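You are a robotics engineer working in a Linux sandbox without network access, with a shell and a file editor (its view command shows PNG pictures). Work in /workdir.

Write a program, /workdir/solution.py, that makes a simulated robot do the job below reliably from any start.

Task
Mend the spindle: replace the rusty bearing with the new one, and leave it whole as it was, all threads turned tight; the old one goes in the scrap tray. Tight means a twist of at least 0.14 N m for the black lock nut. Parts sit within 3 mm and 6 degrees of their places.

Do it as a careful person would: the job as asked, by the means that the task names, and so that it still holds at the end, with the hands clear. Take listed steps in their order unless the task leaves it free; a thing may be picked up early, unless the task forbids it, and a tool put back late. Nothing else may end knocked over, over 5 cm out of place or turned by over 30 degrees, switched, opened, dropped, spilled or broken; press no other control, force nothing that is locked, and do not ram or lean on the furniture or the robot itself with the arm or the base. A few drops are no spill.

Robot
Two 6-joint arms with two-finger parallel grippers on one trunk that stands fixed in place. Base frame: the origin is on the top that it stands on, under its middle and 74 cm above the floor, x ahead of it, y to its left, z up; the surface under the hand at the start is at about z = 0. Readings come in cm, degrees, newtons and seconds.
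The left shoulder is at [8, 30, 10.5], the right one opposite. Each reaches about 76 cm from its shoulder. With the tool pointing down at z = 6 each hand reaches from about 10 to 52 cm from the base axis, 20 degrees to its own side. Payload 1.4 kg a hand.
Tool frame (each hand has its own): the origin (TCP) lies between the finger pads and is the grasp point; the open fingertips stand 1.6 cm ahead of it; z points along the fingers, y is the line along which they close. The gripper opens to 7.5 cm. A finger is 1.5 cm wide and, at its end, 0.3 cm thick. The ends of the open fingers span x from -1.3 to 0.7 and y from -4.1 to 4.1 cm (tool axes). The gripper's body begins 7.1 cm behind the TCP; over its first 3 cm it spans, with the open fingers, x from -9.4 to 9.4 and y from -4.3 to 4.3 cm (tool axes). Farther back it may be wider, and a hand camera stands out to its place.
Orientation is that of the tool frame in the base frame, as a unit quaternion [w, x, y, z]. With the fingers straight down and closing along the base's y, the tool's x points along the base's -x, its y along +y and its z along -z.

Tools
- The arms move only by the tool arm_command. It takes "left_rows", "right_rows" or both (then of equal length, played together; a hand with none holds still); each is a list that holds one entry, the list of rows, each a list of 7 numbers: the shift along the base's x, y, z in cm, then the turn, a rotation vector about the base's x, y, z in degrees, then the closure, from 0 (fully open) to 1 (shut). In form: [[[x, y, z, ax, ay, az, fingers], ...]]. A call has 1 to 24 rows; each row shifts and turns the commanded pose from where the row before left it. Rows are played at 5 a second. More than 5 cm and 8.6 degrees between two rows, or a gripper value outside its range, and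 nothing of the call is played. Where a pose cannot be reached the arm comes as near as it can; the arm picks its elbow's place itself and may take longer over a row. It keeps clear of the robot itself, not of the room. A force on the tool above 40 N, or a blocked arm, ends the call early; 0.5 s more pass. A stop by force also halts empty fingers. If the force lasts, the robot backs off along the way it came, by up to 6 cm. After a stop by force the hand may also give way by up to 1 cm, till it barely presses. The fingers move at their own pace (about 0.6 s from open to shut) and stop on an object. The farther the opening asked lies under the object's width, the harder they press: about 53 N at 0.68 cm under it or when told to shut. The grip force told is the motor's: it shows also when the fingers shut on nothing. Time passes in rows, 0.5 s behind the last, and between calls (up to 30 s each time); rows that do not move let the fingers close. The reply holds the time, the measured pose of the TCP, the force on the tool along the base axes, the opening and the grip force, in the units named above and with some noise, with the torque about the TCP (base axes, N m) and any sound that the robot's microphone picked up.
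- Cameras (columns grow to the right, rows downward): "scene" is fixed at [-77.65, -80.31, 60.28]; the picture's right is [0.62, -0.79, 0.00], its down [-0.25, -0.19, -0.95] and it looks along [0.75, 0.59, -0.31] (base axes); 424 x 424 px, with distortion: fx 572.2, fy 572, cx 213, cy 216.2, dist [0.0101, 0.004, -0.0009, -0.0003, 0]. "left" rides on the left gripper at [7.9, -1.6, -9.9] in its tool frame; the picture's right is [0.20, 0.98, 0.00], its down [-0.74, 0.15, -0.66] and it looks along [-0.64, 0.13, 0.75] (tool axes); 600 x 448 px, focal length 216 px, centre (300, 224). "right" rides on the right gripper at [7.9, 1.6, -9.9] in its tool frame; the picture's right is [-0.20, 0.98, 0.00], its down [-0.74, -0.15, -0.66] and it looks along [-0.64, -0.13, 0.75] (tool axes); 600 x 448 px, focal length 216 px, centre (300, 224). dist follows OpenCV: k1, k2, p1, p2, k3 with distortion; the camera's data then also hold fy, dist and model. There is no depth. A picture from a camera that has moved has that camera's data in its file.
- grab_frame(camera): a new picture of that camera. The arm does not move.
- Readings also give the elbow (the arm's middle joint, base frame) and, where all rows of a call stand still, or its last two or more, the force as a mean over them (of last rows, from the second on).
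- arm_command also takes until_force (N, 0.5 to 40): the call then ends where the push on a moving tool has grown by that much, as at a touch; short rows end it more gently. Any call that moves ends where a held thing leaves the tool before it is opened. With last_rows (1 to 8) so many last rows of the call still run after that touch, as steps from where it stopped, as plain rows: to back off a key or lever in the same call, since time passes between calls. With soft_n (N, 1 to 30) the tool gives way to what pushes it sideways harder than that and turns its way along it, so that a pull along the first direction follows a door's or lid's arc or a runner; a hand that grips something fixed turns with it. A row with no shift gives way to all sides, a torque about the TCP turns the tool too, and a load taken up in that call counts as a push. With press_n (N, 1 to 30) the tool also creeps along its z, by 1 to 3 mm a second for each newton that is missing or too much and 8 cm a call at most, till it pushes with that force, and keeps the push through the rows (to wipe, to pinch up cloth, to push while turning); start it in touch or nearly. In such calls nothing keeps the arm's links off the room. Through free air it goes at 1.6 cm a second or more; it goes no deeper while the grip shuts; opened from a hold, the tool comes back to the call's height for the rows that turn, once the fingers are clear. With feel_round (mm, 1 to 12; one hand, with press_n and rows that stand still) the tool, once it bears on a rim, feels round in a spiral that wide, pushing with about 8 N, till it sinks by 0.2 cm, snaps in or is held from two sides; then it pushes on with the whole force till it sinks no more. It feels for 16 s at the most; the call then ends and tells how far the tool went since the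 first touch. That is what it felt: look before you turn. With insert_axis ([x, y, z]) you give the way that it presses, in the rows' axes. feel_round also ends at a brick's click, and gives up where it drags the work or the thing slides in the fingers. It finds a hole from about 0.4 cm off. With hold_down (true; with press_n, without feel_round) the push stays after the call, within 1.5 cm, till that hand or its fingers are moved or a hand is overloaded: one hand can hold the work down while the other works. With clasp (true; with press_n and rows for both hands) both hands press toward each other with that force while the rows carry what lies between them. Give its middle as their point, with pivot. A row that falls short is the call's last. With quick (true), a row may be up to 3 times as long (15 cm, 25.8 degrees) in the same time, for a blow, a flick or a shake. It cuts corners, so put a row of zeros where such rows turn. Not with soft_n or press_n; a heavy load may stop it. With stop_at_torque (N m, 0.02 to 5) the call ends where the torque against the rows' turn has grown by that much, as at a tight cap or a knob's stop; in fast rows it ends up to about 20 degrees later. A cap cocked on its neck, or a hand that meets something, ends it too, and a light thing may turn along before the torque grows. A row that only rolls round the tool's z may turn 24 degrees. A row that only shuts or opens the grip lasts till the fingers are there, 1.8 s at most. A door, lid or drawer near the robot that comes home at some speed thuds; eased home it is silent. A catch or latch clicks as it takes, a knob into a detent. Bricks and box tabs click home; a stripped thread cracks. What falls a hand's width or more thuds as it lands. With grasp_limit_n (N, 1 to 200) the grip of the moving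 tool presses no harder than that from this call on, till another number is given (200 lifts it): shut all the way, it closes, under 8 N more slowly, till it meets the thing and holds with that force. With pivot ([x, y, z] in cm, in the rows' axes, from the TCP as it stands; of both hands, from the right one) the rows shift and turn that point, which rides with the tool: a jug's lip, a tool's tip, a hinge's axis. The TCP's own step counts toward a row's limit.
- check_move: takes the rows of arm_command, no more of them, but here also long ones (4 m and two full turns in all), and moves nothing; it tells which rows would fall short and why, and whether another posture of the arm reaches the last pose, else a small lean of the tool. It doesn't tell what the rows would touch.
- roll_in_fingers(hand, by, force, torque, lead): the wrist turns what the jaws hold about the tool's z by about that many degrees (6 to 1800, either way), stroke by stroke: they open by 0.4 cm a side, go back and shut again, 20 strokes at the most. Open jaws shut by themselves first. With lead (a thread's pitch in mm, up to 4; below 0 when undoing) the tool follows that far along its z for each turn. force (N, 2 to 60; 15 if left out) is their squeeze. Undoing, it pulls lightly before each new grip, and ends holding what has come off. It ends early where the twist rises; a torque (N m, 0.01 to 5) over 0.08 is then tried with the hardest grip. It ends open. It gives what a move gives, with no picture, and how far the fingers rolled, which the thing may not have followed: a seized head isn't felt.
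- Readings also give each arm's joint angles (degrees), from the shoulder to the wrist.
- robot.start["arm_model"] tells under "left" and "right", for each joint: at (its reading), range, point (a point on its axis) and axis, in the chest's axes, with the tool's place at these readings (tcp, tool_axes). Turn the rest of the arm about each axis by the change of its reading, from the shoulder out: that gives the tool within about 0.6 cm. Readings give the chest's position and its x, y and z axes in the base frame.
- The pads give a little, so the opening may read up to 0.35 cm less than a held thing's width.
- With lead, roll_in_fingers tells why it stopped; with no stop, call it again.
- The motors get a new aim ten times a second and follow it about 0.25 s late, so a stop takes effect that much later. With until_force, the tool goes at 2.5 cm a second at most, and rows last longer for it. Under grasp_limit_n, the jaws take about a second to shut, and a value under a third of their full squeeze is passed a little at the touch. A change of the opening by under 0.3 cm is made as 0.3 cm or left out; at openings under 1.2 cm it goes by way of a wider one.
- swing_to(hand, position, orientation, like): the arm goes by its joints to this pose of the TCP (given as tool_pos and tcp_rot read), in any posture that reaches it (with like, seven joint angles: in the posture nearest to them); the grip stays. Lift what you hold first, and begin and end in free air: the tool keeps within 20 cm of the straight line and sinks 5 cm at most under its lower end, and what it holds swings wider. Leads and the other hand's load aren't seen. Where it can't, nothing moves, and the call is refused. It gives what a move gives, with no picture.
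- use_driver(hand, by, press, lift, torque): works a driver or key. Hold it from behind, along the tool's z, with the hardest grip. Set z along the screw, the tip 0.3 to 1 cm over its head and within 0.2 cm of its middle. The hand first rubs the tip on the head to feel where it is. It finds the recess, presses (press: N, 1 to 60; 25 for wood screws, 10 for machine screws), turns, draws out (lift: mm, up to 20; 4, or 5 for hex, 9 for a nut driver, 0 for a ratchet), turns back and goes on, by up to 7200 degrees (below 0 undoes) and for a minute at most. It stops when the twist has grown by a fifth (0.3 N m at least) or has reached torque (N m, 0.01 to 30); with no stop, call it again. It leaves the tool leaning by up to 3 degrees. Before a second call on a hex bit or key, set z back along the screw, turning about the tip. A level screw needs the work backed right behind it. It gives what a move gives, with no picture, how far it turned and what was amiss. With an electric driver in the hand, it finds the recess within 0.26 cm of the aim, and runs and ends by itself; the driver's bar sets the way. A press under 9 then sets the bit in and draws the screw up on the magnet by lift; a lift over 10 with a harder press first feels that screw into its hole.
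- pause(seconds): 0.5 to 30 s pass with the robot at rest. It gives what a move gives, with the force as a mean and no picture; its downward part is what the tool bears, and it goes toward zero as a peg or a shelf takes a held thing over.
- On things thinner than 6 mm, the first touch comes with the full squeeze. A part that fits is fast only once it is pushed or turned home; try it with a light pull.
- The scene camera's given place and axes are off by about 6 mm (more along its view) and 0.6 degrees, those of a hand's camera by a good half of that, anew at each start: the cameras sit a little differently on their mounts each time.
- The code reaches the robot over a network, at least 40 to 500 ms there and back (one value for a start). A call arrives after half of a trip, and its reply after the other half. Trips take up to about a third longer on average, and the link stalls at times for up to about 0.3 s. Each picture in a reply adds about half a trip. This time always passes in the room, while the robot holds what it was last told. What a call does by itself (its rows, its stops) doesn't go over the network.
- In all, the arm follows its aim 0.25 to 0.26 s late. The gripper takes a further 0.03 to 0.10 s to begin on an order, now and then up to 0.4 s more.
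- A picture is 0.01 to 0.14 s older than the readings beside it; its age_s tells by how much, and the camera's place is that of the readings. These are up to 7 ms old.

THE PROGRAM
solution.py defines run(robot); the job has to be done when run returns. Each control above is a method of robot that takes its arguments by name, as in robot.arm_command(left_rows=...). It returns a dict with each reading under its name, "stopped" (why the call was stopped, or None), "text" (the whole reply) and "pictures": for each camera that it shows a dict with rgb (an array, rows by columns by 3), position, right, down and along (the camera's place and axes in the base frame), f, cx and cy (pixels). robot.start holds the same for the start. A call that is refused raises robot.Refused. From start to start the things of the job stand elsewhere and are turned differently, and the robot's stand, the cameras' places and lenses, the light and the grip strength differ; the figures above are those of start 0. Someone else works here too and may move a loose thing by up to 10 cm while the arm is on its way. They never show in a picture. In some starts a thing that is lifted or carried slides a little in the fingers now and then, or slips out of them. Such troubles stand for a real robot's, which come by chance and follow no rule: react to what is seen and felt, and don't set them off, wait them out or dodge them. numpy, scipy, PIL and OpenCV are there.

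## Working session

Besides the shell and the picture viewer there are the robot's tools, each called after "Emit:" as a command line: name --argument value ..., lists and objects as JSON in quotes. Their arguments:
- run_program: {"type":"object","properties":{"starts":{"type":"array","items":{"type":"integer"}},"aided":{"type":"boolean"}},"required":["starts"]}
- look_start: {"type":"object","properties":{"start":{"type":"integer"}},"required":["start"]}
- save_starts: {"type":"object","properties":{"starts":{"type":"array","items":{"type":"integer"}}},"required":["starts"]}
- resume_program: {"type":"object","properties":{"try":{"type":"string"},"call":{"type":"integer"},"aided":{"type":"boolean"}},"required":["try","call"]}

Start 0 reads:
t: 0.0
left_tool_pos: [39.73, 29.38, 12.0]
left_tcp_rot: [-0.005, -0.001, 1.0, -0.007]
left_wrist_force: [0.3, -0.7, 0.2]
left_ft_torque: [0.01, 0.0, -0.01]
left_gripper_width: 7.5
left_finger_force: 0.0
left_joint angles: [0.6, 25.1, 0.0, 75.1, 80.4, 89.2, 0.7]
left_elbow: [19.21, 29.89, 34.38]
right_tool_pos: [29.79, -24.23, 12.57]
right_tcp_rot: [-0.01, 0.0, 1.0, 0.006]
right_wrist_force: [0.5, -0.4, 0.5]
right_ft_torque: [0.02, -0.01, 0.01]
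right_gripper_width: 7.5
right_finger_force: 0.0
right_joint angles: [11.1, 4.3, 0.0, 100.2, 76.5, 89.1, 11.0]
right_elbow: [9.91, -29.23, 36.81]
chest position: [-0.0, -0.02, 10.5]
chest axes: [[1.0, 0.0, 0.0], [0.0, 1.0, 0.0], [0.0, 0.0, 1.0]]
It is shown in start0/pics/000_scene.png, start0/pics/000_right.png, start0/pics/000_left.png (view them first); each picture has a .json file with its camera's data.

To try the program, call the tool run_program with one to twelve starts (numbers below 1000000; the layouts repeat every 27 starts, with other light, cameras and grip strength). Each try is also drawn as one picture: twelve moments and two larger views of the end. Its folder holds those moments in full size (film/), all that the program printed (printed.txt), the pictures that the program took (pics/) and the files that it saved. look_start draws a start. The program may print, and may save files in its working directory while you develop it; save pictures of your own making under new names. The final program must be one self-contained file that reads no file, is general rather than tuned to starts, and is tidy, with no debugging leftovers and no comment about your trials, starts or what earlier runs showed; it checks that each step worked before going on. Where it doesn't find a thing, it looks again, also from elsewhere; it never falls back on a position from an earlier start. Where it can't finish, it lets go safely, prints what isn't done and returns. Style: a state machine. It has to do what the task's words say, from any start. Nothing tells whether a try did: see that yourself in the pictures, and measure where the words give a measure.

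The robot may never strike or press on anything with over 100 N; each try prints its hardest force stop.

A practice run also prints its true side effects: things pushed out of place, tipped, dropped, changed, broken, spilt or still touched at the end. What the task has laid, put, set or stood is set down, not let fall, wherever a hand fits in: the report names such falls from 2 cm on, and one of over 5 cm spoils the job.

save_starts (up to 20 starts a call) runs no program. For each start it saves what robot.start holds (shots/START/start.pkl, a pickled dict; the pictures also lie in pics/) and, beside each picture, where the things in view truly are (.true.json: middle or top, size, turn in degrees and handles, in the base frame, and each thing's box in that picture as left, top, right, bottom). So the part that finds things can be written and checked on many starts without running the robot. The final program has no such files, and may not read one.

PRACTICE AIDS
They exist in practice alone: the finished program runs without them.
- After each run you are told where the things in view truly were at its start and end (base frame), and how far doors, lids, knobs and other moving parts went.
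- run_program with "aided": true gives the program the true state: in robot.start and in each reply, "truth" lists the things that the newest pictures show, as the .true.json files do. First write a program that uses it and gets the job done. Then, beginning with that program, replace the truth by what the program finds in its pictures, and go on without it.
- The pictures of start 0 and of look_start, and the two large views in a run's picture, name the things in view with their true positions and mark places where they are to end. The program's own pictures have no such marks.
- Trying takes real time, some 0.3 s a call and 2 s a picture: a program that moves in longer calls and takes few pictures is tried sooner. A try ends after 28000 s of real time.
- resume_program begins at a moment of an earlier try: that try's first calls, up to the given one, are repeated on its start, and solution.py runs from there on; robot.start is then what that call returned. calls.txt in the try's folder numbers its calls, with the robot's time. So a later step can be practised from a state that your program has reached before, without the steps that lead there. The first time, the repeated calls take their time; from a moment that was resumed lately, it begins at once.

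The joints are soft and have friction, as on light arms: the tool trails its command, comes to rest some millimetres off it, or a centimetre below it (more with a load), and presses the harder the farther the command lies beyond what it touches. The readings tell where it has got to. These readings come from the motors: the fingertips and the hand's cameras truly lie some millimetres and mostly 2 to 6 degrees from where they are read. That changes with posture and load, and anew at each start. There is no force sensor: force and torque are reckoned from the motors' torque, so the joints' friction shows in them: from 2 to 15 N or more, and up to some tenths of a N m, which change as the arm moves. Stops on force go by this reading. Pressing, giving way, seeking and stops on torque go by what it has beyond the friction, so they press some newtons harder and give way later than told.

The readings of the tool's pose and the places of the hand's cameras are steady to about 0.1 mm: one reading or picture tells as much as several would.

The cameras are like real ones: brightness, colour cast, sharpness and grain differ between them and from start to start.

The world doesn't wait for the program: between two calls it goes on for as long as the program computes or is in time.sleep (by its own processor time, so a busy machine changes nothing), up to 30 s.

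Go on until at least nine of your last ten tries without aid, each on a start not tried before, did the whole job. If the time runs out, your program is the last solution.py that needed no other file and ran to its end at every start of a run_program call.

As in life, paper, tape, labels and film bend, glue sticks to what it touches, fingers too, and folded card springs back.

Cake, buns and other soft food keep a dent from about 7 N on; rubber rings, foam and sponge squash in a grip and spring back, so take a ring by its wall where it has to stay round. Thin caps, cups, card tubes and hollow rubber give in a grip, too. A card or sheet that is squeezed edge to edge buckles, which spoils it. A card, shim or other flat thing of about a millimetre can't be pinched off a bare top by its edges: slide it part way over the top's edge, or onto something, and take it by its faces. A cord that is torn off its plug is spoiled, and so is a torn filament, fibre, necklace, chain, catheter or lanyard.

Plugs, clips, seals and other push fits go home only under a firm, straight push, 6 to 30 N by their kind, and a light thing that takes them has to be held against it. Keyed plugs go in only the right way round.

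```bash
cd /workdir; ls -laR . | head -50; cat start0/pics/*.json
```

```text
.:
total 16
drwxr-xr-x  4 agent agent 4096 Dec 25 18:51 .
drwxr-xr-x 22 root  root  4096 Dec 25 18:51 ..
drwxr-xr-x  2 agent agent 4096 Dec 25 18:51 pics
drwxr-xr-x  3 agent agent 4096 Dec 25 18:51 start0

./pics:
total 8
drwxr-xr-x 2 agent agent 4096 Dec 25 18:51 .
drwxr-xr-x 4 agent agent 4096 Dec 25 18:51 ..

./start0:
total 12
drwxr-xr-x 3 agent agent 4096 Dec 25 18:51 .
drwxr-xr-x 4 agent agent 4096 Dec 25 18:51 ..
drwxr-xr-x 2 agent agent 4096 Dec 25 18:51 pics

./start0/pics:
total 864
drwxr-xr-x 2 agent agent   4096 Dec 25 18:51 .
drwxr-xr-x 3 agent agent   4096 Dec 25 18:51 ..
-rw-r--r-- 1 agent agent    194 Jan  1  1970 000_left.json
-rw-r--r-- 1 agent agent 282380 Jan  1  1970 000_left.png
-rw-r--r-- 1 agent agent    196 Jan  1  1970 000_right.json
-rw-r--r-- 1 agent agent 312579 Jan  1  1970 000_right.png
-rw-r--r-- 1 agent agent    274 Jan  1  1970 000_scene.json
-rw-r--r-- 1 agent agent 264376 Jan  1  1970 000_scene.png
{"position": [31.92, 27.93, 22.07], "right": [-0.2047, 0.9788, -0.0101], "down": [0.7445, 0.1625, 0.6474], "along": [0.6353, 0.125, -0.762], "f": 216.1, "cx": 300.0, "cy": 224.0, "age_s": 0.015}{"position": [22.02, -22.72, 22.8], "right": [0.2034, 0.9791, 0.0086], "down": [0.7509, -0.1617, 0.6403], "along": [0.6283, -0.1237, -0.7681], "f": 216.1, "cx": 300.0, "cy": 224.0, "age_s": 0.047}{"position": [-77.65, -80.31, 60.28], "right": [0.616, -0.7877, 0.0], "down": [-0.2463, -0.1926, -0.9499], "along": [0.7482, 0.5851, -0.3126], "f": 572.2, "cx": 213.0, "cy": 216.2, "fy": 572.0, "dist": [0.0101, 0.004, -0.0009, -0.0003, 0], "model": "radial", "age_s": 0.067}
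```

View /workdir/start0/pics/000_scene.png

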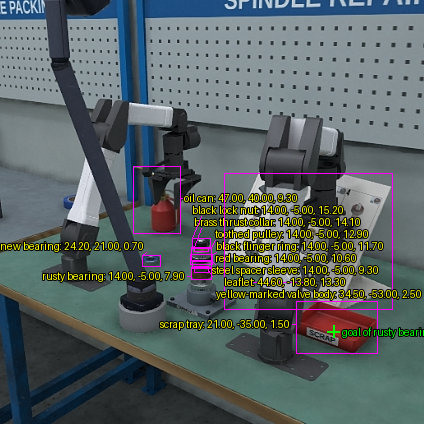

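View /workdir/start0/pics/000_right.png

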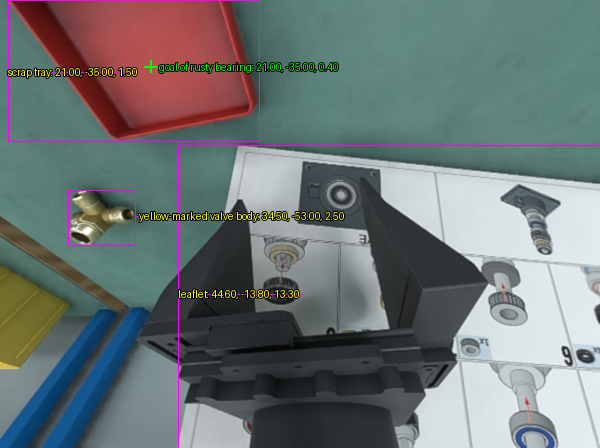

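View /workdir/start0/pics/000_left.png

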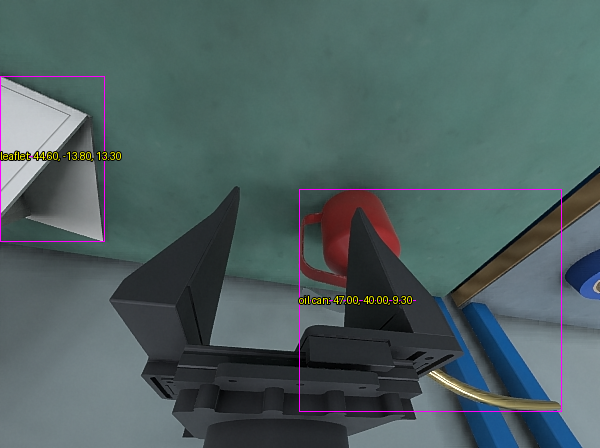

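Emit:
save_starts --starts '[0,1,2,3,4,5,6,7,8,9,10,11,12,13,14,15,16,17,18,19]'

```text
shots/0: start.pkl, pics/000_scene.true.json, pics/000_right.true.json, pics/000_left.true.json
shots/1: start.pkl, pics/000_scene.true.json, pics/000_right.true.json, pics/000_left.true.json
shots/2: start.pkl, pics/000_scene.true.json, pics/000_right.true.json, pics/000_left.true.json
shots/3: start.pkl, pics/000_scene.true.json, pics/000_right.true.json, pics/000_left.true.json
shots/4: start.pkl, pics/000_scene.true.json, pics/000_right.true.json, pics/000_left.true.json
shots/5: start.pkl, pics/000_scene.true.json, pics/000_right.true.json, pics/000_left.true.json
shots/6: start.pkl, pics/000_scene.true.json, pics/000_right.true.json, pics/000_left.true.json
shots/7: start.pkl, pics/000_scene.true.json, pics/000_right.true.json, pics/000_left.true.json
shots/8: start.pkl, pics/000_scene.true.json, pics/000_right.true.json, pics/000_left.true.json
shots/9: start.pkl, pics/000_scene.true.json, pics/000_right.true.json, pics/000_left.true.json
shots/10: start.pkl, pics/000_scene.true.json, pics/000_right.true.json, pics/000_left.true.json
shots/11: start.pkl, pics/000_scene.true.json, pics/000_right.true.json, pics/000_left.true.json
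shots/12: start.pkl, pics/000_scene.true.json, pics/000_right.true.json, pics/000_left.true.json
shots/13: start.pkl, pics/000_scene.true.json, pics/000_right.true.json, pics/000_left.true.json
shots/14: start.pkl, pics/000_scene.true.json, pics/000_right.true.json, pics/000_left.true.json
shots/15: start.pkl, pics/000_scene.true.json, pics/000_right.true.json, pics/000_left.true.json
shots/16: start.pkl, pics/000_scene.true.json, pics/000_right.true.json, pics/000_left.true.json
shots/17: start.pkl, pics/000_scene.true.json, pics/000_right.true.json, pics/000_left.true.json
shots/18: start.pkl, pics/000_scene.true.json, pics/000_right.true.json, pics/000_left.true.json
shots/19: start.pkl, pics/000_scene.true.json, pics/000_right.true.json, pics/000_left.true.json
```

Emit:
look_start --start 1

```text
t: 0.0
left_tool_pos: [39.38, 29.57, 12.56]
left_tcp_rot: [-0.012, -0.002, 1.0, -0.004]
left_wrist_force: [-0.7, -0.5, -0.3]
left_ft_torque: [0.0, 0.02, -0.01]
left_gripper_width: 7.5
left_finger_force: 0.1
left_joint angles: [0.4, 25.2, 0.0, 73.9, 82.4, 89.6, 0.7]
left_elbow: [19.18, 29.91, 34.41]
right_tool_pos: [30.57, -29.49, 12.62]
right_tcp_rot: [-0.008, 0.003, 1.0, 0.005]
right_wrist_force: [-0.7, -0.5, 0.4]
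right_ft_torque: [0.04, 0.02, 0.0]
right_gripper_width: 7.5
right_finger_force: 0.1
right_joint angles: [0.5, 4.5, 0.0, 99.8, 76.5, 89.3, 0.9]
right_elbow: [10.09, -29.99, 36.8]
chest position: [0.0, -0.01, 10.5]
chest axes: [[1.0, 0.0, 0.0], [0.0, 1.0, 0.0], [0.0, 0.0, 1.0]]
pictures: runs/002_start1/pics/000_scene.png, runs/002_start1/pics/000_right.png, runs/002_start1/pics/000_left.png
```

```bash
cd /workdir; ls -R shots/0 runs; for f in shots/0/pics/*.true.json; do echo $f; cat $f; echo; done; python3 -c "
import pickle
d=pickle.load(open('shots/0/start.pkl','rb'))
for k,v in d.items():
    if k=='pictures':
        for c,p in v.items():
            print(c,{a:(b if a!='rgb' else b.shape) for a,b in p.items()})
    else: print(k,':',v)
"; nproc; free -g; python3 -V; pip list 2>/dev/null
```

```text
runs:
002_start1

runs/002_start1:
pics

runs/002_start1/pics:
000_left.json
000_left.png
000_right.json
000_right.png
000_scene.json
000_scene.png

shots/0:
pics
start.pkl

shots/0/pics:
000_left.json
000_left.png
000_left.true.json
000_right.json
000_right.png
000_right.true.json
000_scene.json
000_scene.png
000_scene.true.json
shots/0/pics/000_left.true.json
{"time_s": 0.0, "things": [{"name": "new bearing", "centre": [24.2, 21.0, 0.7], "size": [4.7, 4.7, 1.4], "yaw": 67.0, "tilt": 0, "foot_top_z": [0.0, 1.4]}, {"name": "steel spacer sleeve", "centre": [14.0, -5.0, 9.3], "size": [3.0, 3.0, 1.4], "yaw": -90.0, "tilt": 0, "foot_top_z": [8.6, 10.0]}, {"name": "red bearing", "centre": [14.0, -5.0, 10.6], "size": [4.2, 4.2, 1.2], "yaw": -90.0, "tilt": 0, "foot_top_z": [10.0, 11.2]}, {"name": "black flinger ring", "centre": [14.0, -5.0, 11.7], "size": [5.0, 5.0, 0.9], "yaw": -90.0, "tilt": 0, "foot_top_z": [11.2, 12.1]}, {"name": "toothed pulley", "centre": [14.0, -5.0, 12.9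], "size": [4.6, 4.6, 1.6], "yaw": -90.0, "tilt": 0, "foot_top_z": [12.1, 13.7]}, {"name": "brass thrust collar", "centre": [14.0, -5.0, 14.1], "size": [3.2, 3.2, 0.8], "yaw": -90.0, "tilt": 0, "foot_top_z": [13.7, 14.5]}, {"name": "black lock nut", "centre": [14.0, -5.0, 15.2], "size": [3.8, 3.8, 1.2], "yaw": -90.0, "tilt": 0, "foot_top_z": [14.6, 15.8]}, {"name": "rusty bearing", "centre": [14.0, -5.0, 7.9], "size": [4.7, 4.7, 1.4], "yaw": -90.0, "tilt": 0, "foot_top_z": [7.2, 8.6]}, {"name": "scrap", "top": [21.0, -35.0, 0.4], "size": [13.4, 10.4], "yaw": -90.0}, {"name": "oil can", "centre": [47.0, 40.0, 9.3], "size": [18.6, 7.8, 18.6], "yaw": -90.0, "tilt": 0, "foot_top_z": [0.0, 18.6], "handles": [[47.0, 30.9, 6.0]], "box": [299, 189, 561, 411]}, {"name": "scrap tray", "centre": [21.0, -35.0, 1.5], "size": [14.0, 11.0, 3.0], "yaw": -90.0, "tilt": 0, "foot_top_z": [0.0, 3.0]}, {"name": "leaflet", "centre": [44.6, -13.8, 13.3], "size": [42.0, 19.3, 26.5], "yaw": -106.0, "tilt": 0, "foot_top_z": [0.0, 26.5], "box": [0, 76, 104, 241]}, {"name": "yellow-marked valve body", "centre": [34.5, -53.0, 2.5], "size": [7.6, 5.2, 5.1], "yaw": -90.0, "tilt": 0, "foot_top_z": [0.0, 5.1]}]}
shots/0/pics/000_right.true.json
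{"time_s": 0.0, "things": [{"name": "new bearing", "centre": [24.2, 21.0, 0.7], "size": [4.7, 4.7, 1.4], "yaw": 67.0, "tilt": 0, "foot_top_z": [0.0, 1.4]}, {"name": "steel spacer sleeve", "centre": [14.0, -5.0, 9.3], "size": [3.0, 3.0, 1.4], "yaw": -90.0, "tilt": 0, "foot_top_z": [8.6, 10.0]}, {"name": "red bearing", "centre": [14.0, -5.0, 10.6], "size": [4.2, 4.2, 1.2], "yaw": -90.0, "tilt": 0, "foot_top_z": [10.0, 11.2]}, {"name": "black flinger ring", "centre": [14.0, -5.0, 11.7], "size": [5.0, 5.0, 0.9], "yaw": -90.0, "tilt": 0, "foot_top_z": [11.2, 12.1]}, {"name": "toothed pulley", "centre": [14.0, -5.0, 12.9], "size": [4.6, 4.6, 1.6], "yaw": -90.0, "tilt": 0, "foot_top_z": [12.1, 13.7]}, {"name": "brass thrust collar", "centre": [14.0, -5.0, 14.1], "size": [3.2, 3.2, 0.8], "yaw": -90.0, "tilt": 0, "foot_top_z": [13.7, 14.5]}, {"name": "black lock nut", "centre": [14.0, -5.0, 15.2], "size": [3.8, 3.8, 1.2], "yaw": -90.0, "tilt": 0, "foot_top_z": [14.6, 15.8]}, {"name": "rusty bearing", "centre": [14.0, -5.0, 7.9], "size": [4.7, 4.7, 1.4], "yaw": -90.0, "tilt": 0, "foot_top_z": [7.2, 8.6]}, {"name": "scrap", "top": [21.0, -35.0, 0.4], "size": [13.4, 10.4], "yaw": -90.0}, {"name": "oil can", "centre": [47.0, 40.0, 9.3], "size": [18.6, 7.8, 18.6], "yaw": -90.0, "tilt": 0, "foot_top_z": [0.0, 18.6], "handles": [[47.0, 30.9, 6.0]]}, {"name": "scrap tray", "centre": [21.0, -35.0, 1.5], "size": [14.0, 11.0, 3.0], "yaw": -90.0, "tilt": 0, "foot_top_z": [0.0, 3.0], "box": [8, 0, 259, 141]}, {"name": "leaflet", "centre": [44.6, -13.8, 13.3], "size": [42.0, 19.3, 26.5], "yaw": -106.0, "tilt": 0, "foot_top_z": [0.0, 26.5], "box": [178, 145, 600, 448]}, {"name": "yellow-marked valve body", "centre": [34.5, -53.0, 2.5], "size": [7.6, 5.2, 5.1], "yaw": -90.0, "tilt": 0, "foot_top_z":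 [0.0, 5.1], "box": [68, 190, 135, 245]}]}
shots/0/pics/000_scene.true.json
{"time_s": 0.0, "things": [{"name": "new bearing", "centre": [24.2, 21.0, 0.7], "size": [4.7, 4.7, 1.4], "yaw": 67.0, "tilt": 0, "foot_top_z": [0.0, 1.4], "box": [142, 255, 160, 266]}, {"name": "steel spacer sleeve", "centre": [14.0, -5.0, 9.3], "size": [3.0, 3.0, 1.4], "yaw": -90.0, "tilt": 0, "foot_top_z": [8.6, 10.0], "box": [194, 266, 208, 272]}, {"name": "red bearing", "centre": [14.0, -5.0, 10.6], "size": [4.2, 4.2, 1.2], "yaw": -90.0, "tilt": 0, "foot_top_z": [10.0, 11.2], "box": [192, 261, 211, 268]}, {"name": "black flinger ring", "centre": [14.0, -5.0, 11.7], "size": [5.0, 5.0, 0.9], "yaw": -90.0, "tilt": 0, "foot_top_z": [11.2, 12.1], "box": [190, 254, 212, 264]}, {"name": "toothed pulley", "centre": [14.0, -5.0, 12.9], "size": [4.6, 4.6, 1.6], "yaw": -90.0, "tilt": 0, "foot_top_z": [12.1, 13.7], "box": [191, 247, 211, 260]}, {"name": "brass thrust collar", "centre": [14.0, -5.0, 14.1], "size": [3.2, 3.2, 0.8], "yaw": -90.0, "tilt": 0, "foot_top_z": [13.7, 14.5], "box": [194, 247, 208, 251]}, {"name": "black lock nut", "centre": [14.0, -5.0, 15.2], "size": [3.8, 3.8, 1.2], "yaw": -90.0, "tilt": 0, "foot_top_z": [14.6, 15.8], "box": [192, 238, 210, 248]}, {"name": "rusty bearing", "centre": [14.0, -5.0, 7.9], "size": [4.7, 4.7, 1.4], "yaw": -90.0, "tilt": 0, "foot_top_z": [7.2, 8.6], "box": [191, 267, 211, 279]}, {"name": "scrap", "top": [21.0, -35.0, 0.4], "size": [13.4, 10.4], "yaw": -90.0}, {"name": "oil can", "centre": [47.0, 40.0, 9.3], "size": [18.6, 7.8, 18.6], "yaw": -90.0, "tilt": 0, "foot_top_z": [0.0, 18.6], "handles": [[47.0, 30.9, 6.0]], "box": [133, 166, 180, 233]}, {"name": "scrap tray", "centre": [21.0, -35.0, 1.5], "size": [14.0, 11.0, 3.0], "yaw": -90.0, "tilt": 0, "foot_top_z":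 [0.0, 3.0], "box": [296, 301, 377, 353]}, {"name": "leaflet", "centre": [44.6, -13.8, 13.3], "size": [42.0, 19.3, 26.5], "yaw": -106.0, "tilt": 0, "foot_top_z": [0.0, 26.5], "box": [224, 173, 392, 309]}, {"name": "yellow-marked valve body", "centre": [34.5, -53.0, 2.5], "size": [7.6, 5.2, 5.1], "yaw": -90.0, "tilt": 0, "foot_top_z": [0.0, 5.1], "box": [426, 315, 430, 327]}]}
stopped : None
text : t: 0.0
left_tool_pos: [39.73, 29.38, 12.0]
left_tcp_rot: [-0.005, -0.001, 1.0, -0.007]
left_wrist_force: [0.3, -0.7, 0.2]
left_ft_torque: [0.01, 0.0, -0.01]
left_gripper_width: 7.5
left_finger_force: 0.0
left_joint angles: [0.6, 25.1, 0.0, 75.1, 80.4, 89.2, 0.7]
left_elbow: [19.21, 29.89, 34.38]
right_tool_pos: [29.79, -24.23, 12.57]
right_tcp_rot: [-0.01, 0.0, 1.0, 0.006]
right_wrist_force: [0.5, -0.4, 0.5]
right_ft_torque: [0.02, -0.01, 0.01]
right_gripper_width: 7.5
right_finger_force: 0.0
right_joint angles: [11.1, 4.3, 0.0, 100.2, 76.5, 89.1, 11.0]
right_elbow: [9.91, -29.23, 36.81]
chest position: [-0.0, -0.02, 10.5]
chest axes: [[1.0, 0.0, 0.0], [0.0, 1.0, 0.0], [0.0, 0.0, 1.0]]
t : 0.0
left_tool_pos : [39.73, 29.38, 12.0]
left_tcp_rot : [-0.005, -0.001, 1.0, -0.007]
left_wrist_force : [0.3, -0.7, 0.2]
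left_ft_torque : [0.01, 0.0, -0.01]
left_gripper_width : 7.5
left_finger_force : 0.0
left_joint angles : [0.6, 25.1, 0.0, 75.1, 80.4, 89.2, 0.7]
left_elbow : [19.21, 29.89, 34.38]
right_tool_pos : [29.79, -24.23, 12.57]
right_tcp_rot : [-0.01, 0.0, 1.0, 0.006]
right_wrist_force : [0.5, -0.4, 0.5]
right_ft_torque : [0.02, -0.01, 0.01]
right_gripper_width : 7.5
right_finger_force : 0.0
right_joint angles : [11.1, 4.3, 0.0, 100.2, 76.5, 89.1, 11.0]
right_elbow : [9.91, -29.23, 36.81]
chest position : [-0.0, -0.02, 10.5]
chest axes : [[1.0, 0.0, 0.0], [0.0, 1.0, 0.0], [0.0, 0.0, 1.0]]
scene {'position': array([-77.65, -80.31,  60.28]), 'right': array([ 0.616 , -0.7877,  0.    ]), 'down': array([-0.2463, -0.1926, -0.9499]), 'along': array([ 0.7482,  0.5851, -0.3126]), 'f': 572.2, 'cx': 213.0, 'cy': 216.2, 'fy': 572.0, 'dist': array([ 0.0101,  0.004 , -0.0009, -0.0003,  0.    ]), 'model': 'radial', 'age_s': 0.067, 'rgb': (424, 424, 3)}
right {'position': array([ 22.02, -22.72,  22.8 ]), 'right': array([0.2034, 0.9791, 0.0086]), 'down': array([ 0.7509, -0.1617,  0.6403]), 'along': array([ 0.6283, -0.1237, -0.7681]), 'f': 216.1, 'cx': 300.0, 'cy': 224.0, 'age_s': 0.047, 'rgb': (448, 600, 3)}
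left {'position': array([31.92, 27.93, 22.07]), 'right': array([-0.2047,  0.9788, -0.0101]), 'down': array([0.7445, 0.1625, 0.6474]), 'along': array([ 0.6353,  0.125 , -0.762 ]), 'f': 216.1, 'cx': 300.0, 'cy': 224.0, 'age_s': 0.015, 'rgb': (448, 600, 3)}
arm_model : {'left': {'at': [0.57, 25.11, 0.0, 75.05, 80.41, 89.21, 0.71], 'range': [[-148.0, 173.0], [-88.0, 118.0], [0.0, 0.0], [2.0, 175.0], [-88.0, 88.0], [2.0, 178.0], [-118.0, 118.0]], 'point': [[6.0, 30.0, -4.09], [8.0, 29.98, 0.0], [8.0, 29.98, 0.0], [19.2, 29.87, 23.91], [44.38, 29.62, 25.49], [48.25, 29.58, 18.05], [44.27, 29.57, 14.56]], 'axis': [[0.0, 0.0, -1.0], [0.01, 1.0, 0.0], [0.0, 0.0, 0.0], [0.01, 1.0, 0.0], [0.01, 1.0, 0.0], [0.9999, -0.0099, -0.0101], [0.0103, 0.0136, 0.9999]], 'slides': [False, False, False, False, False, False, False], 'tcp': [39.73, 29.38, 1.51], 'tool_axes': [[-0.9999, -0.0024, 0.0103], [-0.0026, 0.9999, -0.0136], [-0.0103, -0.0136, -0.9999]]}, 'right': {'at': [11.06, 4.26, 0.0, 100.22, 76.5, 89.13, 11.04], 'range': [[-148.0, 173.0], [-88.0, 118.0], [0.0, 0.0], [2.0, 175.0], [-88.0, 88.0], [2.0, 178.0], [-118.0, 118.0]], 'point': [[6.0, -30.0, -4.09], [7.96, -29.61, 0.0], [7.96, -29.61, 0.0], [9.89, -29.24, 26.33], [34.64, -24.4, 26.01], [38.39, -23.67, 18.55], [34.45, -24.38, 15.09]], 'axis': [[0.0, 0.0, 1.0], [-0.1919, 0.9814, 0.0], [0.0, 0.0, 0.0], [-0.1919, 0.9814, 0.0], [-0.1919, 0.9814, 0.0], [-0.9813, -0.1919, 0.0171], [-0.0197, 0.0117, -0.9997]], 'slides': [False, False, False, False, False, False, False], 'tcp': [29.79, -24.23, 2.08], 'tool_axes': [[-0.9998, -0.0004, 0.0197], [-0.0002, 0.9999, 0.0117], [-0.0197, 0.0117, -0.9997]]}}
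2
               total        used        free      shared  buff/cache   available
Mem:               3           0           3           0           0           3
Swap:              0           0           0
Python 3.13.15
```

View /workdir/runs/002_start1/pics/000_scene.png

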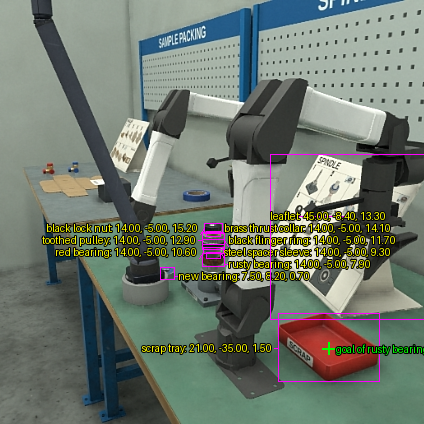

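```bash
cd /workdir; cat > tab.py <<'E'
import json,sys,pickle,glob,os
for s in sorted(int(x) for x in os.listdir('shots')):
    d=json.load(open(f'shots/{s}/pics/000_scene.true.json'))
    st=pickle.load(open(f'shots/{s}/start.pkl','rb'))
    print('==',s,'L',st['left_tool_pos'],'R',st['right_tool_pos'],'cam',st['pictures']['scene']['position'],st['pictures']['scene']['f'],st['pictures']['scene']['rgb'].shape, st['pictures']['left']['f'])
    for t in sorted(d['things'],key=lambda t:(t.get('centre',[0,0,0])[2])):
        print('   ',t['name'],t.get('centre',t.get('top')),t['size'],t['yaw'],t.get('foot_top_z'),t.get('box'))
E
python3 tab.py | head -150
```

```text
== 0 L [39.73, 29.38, 12.0] R [29.79, -24.23, 12.57] cam [-77.65 -80.31  60.28] 572.2 (424, 424, 3) 216.1
    scrap [21.0, -35.0, 0.4] [13.4, 10.4] -90.0 None None
    new bearing [24.2, 21.0, 0.7] [4.7, 4.7, 1.4] 67.0 [0.0, 1.4] [142, 255, 160, 266]
    scrap tray [21.0, -35.0, 1.5] [14.0, 11.0, 3.0] -90.0 [0.0, 3.0] [296, 301, 377, 353]
    yellow-marked valve body [34.5, -53.0, 2.5] [7.6, 5.2, 5.1] -90.0 [0.0, 5.1] [426, 315, 430, 327]
    rusty bearing [14.0, -5.0, 7.9] [4.7, 4.7, 1.4] -90.0 [7.2, 8.6] [191, 267, 211, 279]
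    steel spacer sleeve [14.0, -5.0, 9.3] [3.0, 3.0, 1.4] -90.0 [8.6, 10.0] [194, 266, 208, 272]
    oil can [47.0, 40.0, 9.3] [18.6, 7.8, 18.6] -90.0 [0.0, 18.6] [133, 166, 180, 233]
    red bearing [14.0, -5.0, 10.6] [4.2, 4.2, 1.2] -90.0 [10.0, 11.2] [192, 261, 211, 268]
    black flinger ring [14.0, -5.0, 11.7] [5.0, 5.0, 0.9] -90.0 [11.2, 12.1] [190, 254, 212, 264]
    toothed pulley [14.0, -5.0, 12.9] [4.6, 4.6, 1.6] -90.0 [12.1, 13.7] [191, 247, 211, 260]
    leaflet [44.6, -13.8, 13.3] [42.0, 19.3, 26.5] -106.0 [0.0, 26.5] [224, 173, 392, 309]
    brass thrust collar [14.0, -5.0, 14.1] [3.2, 3.2, 0.8] -90.0 [13.7, 14.5] [194, 247, 208, 251]
    black lock nut [14.0, -5.0, 15.2] [3.8, 3.8, 1.2] -90.0 [14.6, 15.8] [192, 238, 210, 248]
== 1 L [39.38, 29.57, 12.56] R [30.57, -29.49, 12.62] cam [-25.94 -86.59  43.92] 448.0 (424, 424, 3) 216.1
    scrap [21.0, -35.0, 0.4] [13.4, 10.4] -90.0 None None
    new bearing [7.5, 8.2, 0.7] [4.7, 4.7, 1.4] 159.0 [0.0, 1.4] [160, 267, 174, 279]
    scrap tray [21.0, -35.0, 1.5] [14.0, 11.0, 3.0] -90.0 [0.0, 3.0] [278, 313, 379, 381]
    yellow-marked valve body [34.5, -53.0, 2.5] [7.6, 5.2, 5.1] -90.0 [0.0, 5.1] None
    rusty bearing [14.0, -5.0, 7.9] [4.7, 4.7, 1.4] -90.0 [7.2, 8.6] [202, 253, 224, 266]
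    steel spacer sleeve [14.0, -5.0, 9.3] [3.0, 3.0, 1.4] -90.0 [8.6, 10.0] [206, 252, 220, 258]
    oil can [47.0, 40.0, 9.3] [18.6, 7.8, 18.6] -90.0 [0.0, 18.6] None
    red bearing [14.0, -5.0, 10.6] [4.2, 4.2, 1.2] -90.0 [10.0, 11.2] [203, 247, 223, 253]
    black flinger ring [14.0, -5.0, 11.7] [5.0, 5.0, 0.9] -90.0 [11.2, 12.1] [202, 239, 224, 249]
    toothed pulley [14.0, -5.0, 12.9] [4.6, 4.6, 1.6] -90.0 [12.1, 13.7] [202, 232, 224, 244]
    leaflet [45.0, -8.4, 13.3] [42.0, 19.3, 26.5] -102.0 [0.0, 26.5] [270, 154, 424, 319]
    brass thrust collar [14.0, -5.0, 14.1] [3.2, 3.2, 0.8] -90.0 [13.7, 14.5] [206, 231, 220, 236]
    black lock nut [14.0, -5.0, 15.2] [3.8, 3.8, 1.2] -90.0 [14.6, 15.8] [204, 223, 222, 233]
== 2 L [30.66, 29.46, 12.82] R [39.84, -29.49, 12.08] cam [-80.06 -84.66  58.62] 531.0 (424, 424, 3) 216.1
    scrap [21.0, -35.0, 0.4] [13.4, 10.4] -90.0 None None
    new bearing [5.1, 15.5, 0.7] [4.7, 4.7, 1.4] 68.0 [0.0, 1.4] [134, 277, 152, 289]
    scrap tray [21.0, -35.0, 1.5] [14.0, 11.0, 3.0] -90.0 [0.0, 3.0] [307, 297, 385, 343]
    yellow-marked valve body [34.5, -53.0, 2.5] [7.6, 5.2, 5.1] -90.0 [0.0, 5.1] None
    rusty bearing [14.0, -5.0, 7.9] [4.7, 4.7, 1.4] -90.0 [7.2, 8.6] [215, 262, 234, 274]
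    steel spacer sleeve [14.0, -5.0, 9.3] [3.0, 3.0, 1.4] -90.0 [8.6, 10.0] [219, 262, 230, 267]
    oil can [47.0, 40.0, 9.3] [18.6, 7.8, 18.6] -90.0 [0.0, 18.6] [169, 174, 206, 233]
    red bearing [14.0, -5.0, 10.6] [4.2, 4.2, 1.2] -90.0 [10.0, 11.2] [216, 257, 233, 263]
    black flinger ring [14.0, -5.0, 11.7] [5.0, 5.0, 0.9] -90.0 [11.2, 12.1] [215, 251, 234, 259]
    toothed pulley [14.0, -5.0, 12.9] [4.6, 4.6, 1.6] -90.0 [12.1, 13.7] [215, 244, 234, 256]
    leaflet [43.7, 6.1, 13.3] [42.0, 19.3, 26.5] -95.0 [0.0, 26.5] [191, 157, 335, 281]
    brass thrust collar [14.0, -5.0, 14.1] [3.2, 3.2, 0.8] -90.0 [13.7, 14.5] [218, 243, 231, 248]
    black lock nut [14.0, -5.0, 15.2] [3.8, 3.8, 1.2] -90.0 [14.6, 15.8] [217, 236, 232, 245]
== 3 L [39.8, 29.53, 12.03] R [30.77, -29.59, 12.56] cam [-86.95 116.94  81.88] 572.2 (424, 424, 3) 216.1
    scrap [21.0, -25.0, 0.4] [13.4, 10.4] -90.0 None None
    new bearing [4.9, 14.9, 0.7] [4.7, 4.7, 1.4] -21.0 [0.0, 1.4] [205, 292, 222, 305]
    scrap tray [21.0, -25.0, 1.5] [14.0, 11.0, 3.0] -90.0 [0.0, 3.0] [232, 221, 282, 250]
    yellow-marked valve body [34.5, -43.0, 2.5] [7.6, 5.2, 5.1] -90.0 [0.0, 5.1] [247, 200, 266, 216]
    rusty bearing [14.0, 5.0, 7.9] [4.7, 4.7, 1.4] -90.0 [7.2, 8.6] [205, 249, 221, 259]
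    steel spacer sleeve [14.0, 5.0, 9.3] [3.0, 3.0, 1.4] -90.0 [8.6, 10.0] [208, 249, 218, 253]
    oil can [47.0, 50.0, 9.3] [18.6, 7.8, 18.6] -90.0 [0.0, 18.6] [-4, 239, 45, 299]
    red bearing [14.0, 5.0, 10.6] [4.2, 4.2, 1.2] -90.0 [10.0, 11.2] [206, 245, 220, 250]
    black flinger ring [14.0, 5.0, 11.7] [5.0, 5.0, 0.9] -90.0 [11.2, 12.1] [205, 238, 222, 247]
    toothed pulley [14.0, 5.0, 12.9] [4.6, 4.6, 1.6] -90.0 [12.1, 13.7] [205, 233, 221, 243]
    leaflet [40.8, -3.0, 13.3] [42.0, 19.3, 26.5] -82.0 [0.0, 26.5] [105, 150, 228, 273]
    brass thrust collar [14.0, 5.0, 14.1] [3.2, 3.2, 0.8] -90.0 [13.7, 14.5] [207, 233, 219, 238]
    black lock nut [14.0, 5.0, 15.2] [3.8, 3.8, 1.2] -90.0 [14.6, 15.8] [206, 226, 220, 235]
== 4 L [30.8, 29.53, 12.31] R [30.63, -29.55, 12.67] cam [-48.73  53.3   50.25] 395.6 (424, 424, 3) 216.1
    scrap [21.0, -40.0, 0.4] [13.4, 10.4] -90.0 None None
    new bearing [23.3, 3.6, 0.7] [4.7, 4.7, 1.4] -91.0 [0.0, 1.4] [159, 305, 179, 320]
    scrap tray [21.0, -40.0, 1.5] [14.0, 11.0, 3.0] -90.0 [0.0, 3.0] [273, 250, 296, 280]
    yellow-marked valve body [34.5, -58.0, 2.5] [7.6, 5.2, 5.1] -90.0 [0.0, 5.1] [284, 229, 292, 244]
    rusty bearing [14.0, -10.0, 7.9] [4.7, 4.7, 1.4] -90.0 [7.2, 8.6] [226, 276, 245, 288]
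    steel spacer sleeve [14.0, -10.0, 9.3] [3.0, 3.0, 1.4] -90.0 [8.6, 10.0] [229, 276, 242, 282]
    oil can [47.0, 35.0, 9.3] [18.6, 7.8, 18.6] -90.0 [0.0, 18.6] [-5, 258, 41, 327]
    red bearing [14.0, -10.0, 10.6] [4.2, 4.2, 1.2] -90.0 [10.0, 11.2] [227, 271, 244, 277]
    black flinger ring [14.0, -10.0, 11.7] [5.0, 5.0, 0.9] -90.0 [11.2, 12.1] [225, 264, 246, 274]
    toothed pulley [14.0, -10.0, 12.9] [4.6, 4.6, 1.6] -90.0 [12.1, 13.7] [226, 257, 245, 270]
    leaflet [42.8, -10.8, 13.3] [42.0, 19.3, 26.5] -81.0 [0.0, 26.5] [98, 175, 232, 311]
    brass thrust collar [14.0, -10.0, 14.1] [3.2, 3.2, 0.8] -90.0 [13.7, 14.5] [229, 258, 243, 262]
    black lock nut [14.0, -10.0, 15.2] [3.8, 3.8, 1.2] -90.0 [14.6, 15.8] [228, 249, 244, 259]
== 5 L [39.73, 29.41, 11.54] R [39.88, -29.47, 12.08] cam [-51.56 -97.37  54.25] 572.2 (424, 424, 3) 216.1
    scrap [21.0, -25.0, 0.4] [13.4, 10.4] -90.0 None None
    new bearing [17.4, 18.2, 0.7] [4.7, 4.7, 1.4] 57.0 [0.0, 1.4] [143, 266, 162, 278]
    scrap tray [21.0, -25.0, 1.5] [14.0, 11.0, 3.0] -90.0 [0.0, 3.0] [265, 306, 328, 358]
    yellow-marked valve body [34.5, -43.0, 2.5] [7.6, 5.2, 5.1] -90.0 [0.0, 5.1] [386, 323, 428, 359]
    rusty bearing [14.0, 5.0, 7.9] [4.7, 4.7, 1.4] -90.0 [7.2, 8.6] [159, 257, 180, 270]
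    steel spacer sleeve [14.0, 5.0, 9.3] [3.0, 3.0, 1.4] -90.0 [8.6, 10.0] [163, 256, 176, 262]
    oil can [47.0, 50.0, 9.3] [18.6, 7.8, 18.6] -90.0 [0.0, 18.6] [162, 165, 198, 229]
    red bearing [14.0, 5.0, 10.6] [4.2, 4.2, 1.2] -90.0 [10.0, 11.2] [160, 251, 179, 257]
    black flinger ring [14.0, 5.0, 11.7] [5.0, 5.0, 0.9] -90.0 [11.2, 12.1] [158, 244, 180, 253]
    toothed pulley [14.0, 5.0, 12.9] [4.6, 4.6, 1.6] -90.0 [12.1, 13.7] [159, 237, 179, 249]
    leaflet [45.5, 0.4, 13.3] [42.0, 19.3, 26.5] -92.0 [0.0, 26.5] [206, 155, 373, 309]
    brass thrust collar [14.0, 5.0, 14.1] [3.2, 3.2, 0.8] -90.0 [13.7, 14.5] [162, 236, 176, 241]
    black lock nut [14.0, 5.0, 15.2] [3.8, 3.8, 1.2] -90.0 [14.6, 15.8] [160, 228, 178, 238]
== 6 L [39.67, 29.47, 12.03] R [30.73, -29.58, 12.56] cam [-41.62  57.07  52.37] 389.1 (424, 424, 3) 216.1
    scrap [21.0, -35.0, 0.4] [13.4, 10.4] -90.0 None None
    new bearing [20.1, 17.6, 0.7] [4.7, 4.7, 1.4] 180.0 [0.0, 1.4] [146, 313, 157, 329]
    scrap tray [21.0, -35.0, 1.5] [14.0, 11.0, 3.0] -90.0 [0.0, 3.0] [258, 231, 307, 260]
    yellow-marked valve body [34.5, -53.0, 2.5] [7.6, 5.2, 5.1] -90.0 [0.0, 5.1] [273, 209, 292, 226]
    rusty bearing [14.0, -5.0, 7.9] [4.7, 4.7, 1.4] -90.0 [7.2, 8.6] [228, 262, 247, 275]
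    steel spacer sleeve [14.0, -5.0, 9.3] [3.0, 3.0, 1.4] -90.0 [8.6, 10.0] [231, 263, 244, 269]
    oil can [47.0, 40.0, 9.3] [18.6, 7.8, 18.6] -90.0 [0.0, 18.6] [-5, 254, 35, 320]
    red bearing [14.0, -5.0, 10.6] [4.2, 4.2, 1.2] -90.0 [10.0, 11.2] [229, 258, 247, 265]
    black flinger ring [14.0, -5.0, 11.7] [5.0, 5.0, 0.9] -90.0 [11.2, 12.1] [227, 251, 248, 260]
    toothed pulley [14.0, -5.0, 12.9] [4.6, 4.6, 1.6] -90.0 [12.1, 13.7] [228, 243, 247, 256]
    leaflet [45.5, -4.2, 13.3] [42.0, 19.3, 26.5] -82.0 [0.0, 26.5] [77, 155, 224, 293]
    brass thrust collar [14.0, -5.0, 14.1] [3.2, 3.2, 0.8] -90.0 [13.7, 14.5] [231, 244, 245, 249]
    black lock nut [14.0, -5.0, 15.2] [3.8, 3.8, 1.2] -90.0 [14.6, 15.8] [230, 235, 247, 246]
== 7 L [30.86, 29.5, 12.31] R [39.49, -29.5, 12.7] cam [-42.44  53.54  54.29] 390.0 (424, 424, 3) 216.1
    new bearing [17.6, 7.9, 0.7] [4.7, 4.7, 1.4] -54.0 [0.0, 1.4] [162, 302, 183, 320]
    scrap tray [21.0, -40.0, 1.5] [14.0, 11.0, 3.0] -90.0 [0.0, 3.0] [257, 228, 293, 256]
    yellow-marked valve body [34.5, -58.0, 2.5] [7.6, 5.2, 5.1] -90.0 [0.0, 5.1] [271, 202, 284, 219]
    rusty bearing [14.0, -10.0, 7.9] [4.7, 4.7, 1.4] -90.0 [7.2, 8.6] [228, 256, 247, 269]
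    steel spacer sleeve [14.0, -10.0, 9.3] [3.0, 3.0, 1.4] -90.0 [8.6, 10.0] [231, 257, 243, 262]
    oil can [47.0, 35.0, 9.3] [18.6, 7.8, 18.6] -90.0 [0.0, 18.6] [-5, 247, 40, 314]
    red bearing [14.0, -10.0, 10.6] [4.2, 4.2, 1.2] -90.0 [10.0, 11.2] [229, 252, 246, 258]
    black flinger ring [14.0, -10.0, 11.7] [5.0, 5.0, 0.9] -90.0 [11.2, 12.1] [227, 246, 247, 255]
    toothed pulley [14.0, -10.0, 12.9] [4.6, 4.6, 1.6] -90.0 [12.1, 13.7] [228, 238, 247, 251]
    leaflet [47.7, -4.0, 13.3] [42.0, 19.3, 26.5] -79.0 [0.0, 26.5] [59, 152, 206, 292]
    brass thrust collar [14.0, -10.0, 14.1] [3.2, 3.2, 0.8] -90.0 [13.7, 14.5] [231, 239, 244, 243]
    black lock nut [14.0, -10.0, 15.2] [3.8, 3.8, 1.2] -90.0 [14.6, 15.8] [229, 230, 246, 241]
== 8 L [39.88, 29.5, 11.56] R [40.03, -29.47, 12.02] cam [-76.68  67.6   64.47] 525.2 (424, 424, 3) 216.1
    scrap [21.0, -35.0, 0.4] [13.4, 10.4] -90.0 None None
    new bearing [22.5, 5.6, 0.7] [4.7, 4.7, 1.4] -17.0 [0.0, 1.4] [166, 299, 185, 313]
    scrap tray [21.0, -35.0, 1.5] [14.0, 11.0, 3.0] -90.0 [0.0, 3.0] [271, 249, 311, 281]
    yellow-marked valve body [34.5, -53.0, 2.5] [7.6, 5.2, 5.1] -90.0 [0.0, 5.1] [292, 230, 299, 243]
    rusty bearing [14.0, -5.0, 7.9] [4.7, 4.7, 1.4] -90.0 [7.2, 8.6] [220, 275, 240, 288]
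    steel spacer sleeve [14.0, -5.0, 9.3] [3.0, 3.0, 1.4] -90.0 [8.6, 10.0] [224, 275, 236, 280]
    oil can [47.0, 40.0, 9.3] [18.6, 7.8, 18.6] -90.0 [0.0, 18.6] [-4, 248, 41, 316]
    red bearing [14.0, -5.0, 10.6] [4.2, 4.2, 1.2] -90.0 [10.0, 11.2] [221, 270, 239, 276]
    black flinger ring [14.0, -5.0, 11.7] [5.0, 5.0, 0.9] -90.0 [11.2, 12.1] [220, 263, 241, 273]
    toothed pulley [14.0, -5.0, 12.9] [4.6, 4.6, 1.6] -90.0 [12.1, 13.7] [220, 256, 240, 269]
    leaflet [46.6, -3.9, 13.3] [42.0, 19.3, 26.5] -79.0 [0.0, 26.5] [78, 164, 227, 302]
    brass thrust collar [14.0, -5.0, 14.1] [3.2, 3.2, 0.8] -90.0 [13.7, 14.5] [224, 257, 237, 261]
    black lock nut [14.0, -5.0, 15.2] [3.8, 3.8, 1.2] -90.0 [14.6, 15.8] [222, 248, 238, 258]
== 9 L [30.67, 29.48, 12.75] R [39.83, -29.41, 12.05] cam [-30.81  68.49  43.33] 448.0 (424, 424, 3) 216.1
    scrap [21.0, -35.0, 0.4] [13.4, 10.4] -90.0 None None
    new bearing [10.5, 15.0, 0.7] [4.7, 4.7, 1.4] -56.0 [0.0, 1.4] [184, 352, 213, 376]
    scrap tray [21.0, -35.0, 1.5] [14.0, 11.0, 3.0] -90.0 [0.0, 3.0] [256, 245, 308, 278]
    yellow-marked valve body [34.5, -53.0, 2.5] [7.6, 5.2, 5.1] -90.0 [0.0, 5.1] [256, 223, 278, 242]
    rusty bearing [14.0, -5.0, 7.9] [4.7, 4.7, 1.4] -90.0 [7.2, 8.6] [233, 274, 256, 288]
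    steel spacer sleeve [14.0, -5.0, 9.3] [3.0, 3.0, 1.4] -90.0 [8.6, 10.0] [238, 273, 252, 279]
    oil can [47.0, 40.0, 9.3] [18.6, 7.8, 18.6] -90.0 [0.0, 18.6] None
    red bearing [14.0, -5.0, 10.6] [4.2, 4.2, 1.2] -90.0 [10.0, 11.2] [234, 267, 256, 274]
    black flinger ring [14.0, -5.0, 11.7] [5.0, 5.0, 0.9] -90.0 [11.2, 12.1] [233, 259, 258, 269]
    toothed pulley [14.0, -5.0, 12.9] [4.6, 4.6, 1.6] -90.0 [12.1, 13.7] [234, 250, 257, 264]
    leaflet [41.5, 3.0, 13.3] [42.0, 19.3, 26.5] -94.0 [0.0, 26.5] [8, 167, 213, 349]
    brass thrust collar [14.0, -5.0, 14.1] [3.2, 3.2, 0.8] -90.0 [13.7, 14.5] [237, 249, 253, 255]
    black lock nut [14.0, -5.0, 15.2] [3.8, 3.8, 1.2] -90.0 [14.6, 15.8] [236, 240, 255, 251]
== 10 L [39.67, 29.51, 12.77] R [30.75, -29.52, 12.52] cam [-35.83 -75.73  47.66] 483.7 (424, 424, 3) 216.1
    scrap [21.0, -35.0, 0.4] [13.4, 10.4] -90.0 None None
    new bearing [27.1, 1.3, 0.7] [4.7, 4.7, 1.4] -159.0 [0.0, 1.4] [209, 256, 230, 270]
    scrap tray [21.0, -35.0, 1.5] [14.0, 11.0, 3.0] -90.0 [0.0, 3.0] [279, 310, 390, 388]
    yellow-marked valve body [34.5, -53.0, 2.5] [7.6, 5.2, 5.1] -90.0 [0.0, 5.1] None
    rusty bearing [14.0, -5.0, 7.9] [4.7, 4.7, 1.4] -90.0 [7.2, 8.6] [175, 251, 200, 266]
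    steel spacer sleeve [14.0, -5.0, 9.3] [3.0, 3.0, 1.4] -90.0 [8.6, 10.0] [179, 251, 196, 258]
    oil can [47.0, 40.0, 9.3] [18.6, 7.8, 18.6] -90.0 [0.0, 18.6] [173, 141, 211, 211]
    red bearing [14.0, -5.0, 10.6] [4.2, 4.2, 1.2] -90.0 [10.0, 11.2] [177, 245, 198, 252]
    black flinger ring [14.0, -5.0, 11.7] [5.0, 5.0, 0.9] -90.0 [11.2, 12.1] [174, 236, 201, 247]
    toothed pulley [14.0, -5.0, 12.9] [4.6, 4.6, 1.6] -90.0 [12.1, 13.7] [175, 227, 200, 242]Traceback (most recent call last):
  File "/workdir/tab.py", line 7, in <module>
    print('   ',t['name'],t.get('centre',t.get('top')),t['size'],t['yaw'],t.get('foot_top_z'),t.get('box'))
    ~~~~~^^^^^^^^^^^^^^^^^^^^^^^^^^^^^^^^^^^^^^^^^^^^^^^^^^^^^^^^^^^^^^^^^^^^^^^^^^^^^^^^^^^^^^^^^^^^^^^^^^
BrokenPipeError: [Errno 32] Broken pipe
```

Emit:
save_starts --starts '[20,21,22,23,24,25,26,27,28,29]'

```text
shots/20: start.pkl, pics/000_scene.true.json, pics/000_right.true.json, pics/000_left.true.json
shots/21: start.pkl, pics/000_scene.true.json, pics/000_right.true.json, pics/000_left.true.json
shots/22: start.pkl, pics/000_scene.true.json, pics/000_right.true.json, pics/000_left.true.json
shots/23: start.pkl, pics/000_scene.true.json, pics/000_right.true.json, pics/000_left.true.json
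shots/24: start.pkl, pics/000_scene.true.json, pics/000_right.true.json, pics/000_left.true.json
shots/25: start.pkl, pics/000_scene.true.json, pics/000_right.true.json, pics/000_left.true.json
shots/26: start.pkl, pics/000_scene.true.json, pics/000_right.true.json, pics/000_left.true.json
shots/27: start.pkl, pics/000_scene.true.json, pics/000_right.true.json, pics/000_left.true.json
shots/28: start.pkl, pics/000_scene.true.json, pics/000_right.true.json, pics/000_left.true.json
shots/29: start.pkl, pics/000_scene.true.json, pics/000_right.true.json, pics/000_left.true.json
```

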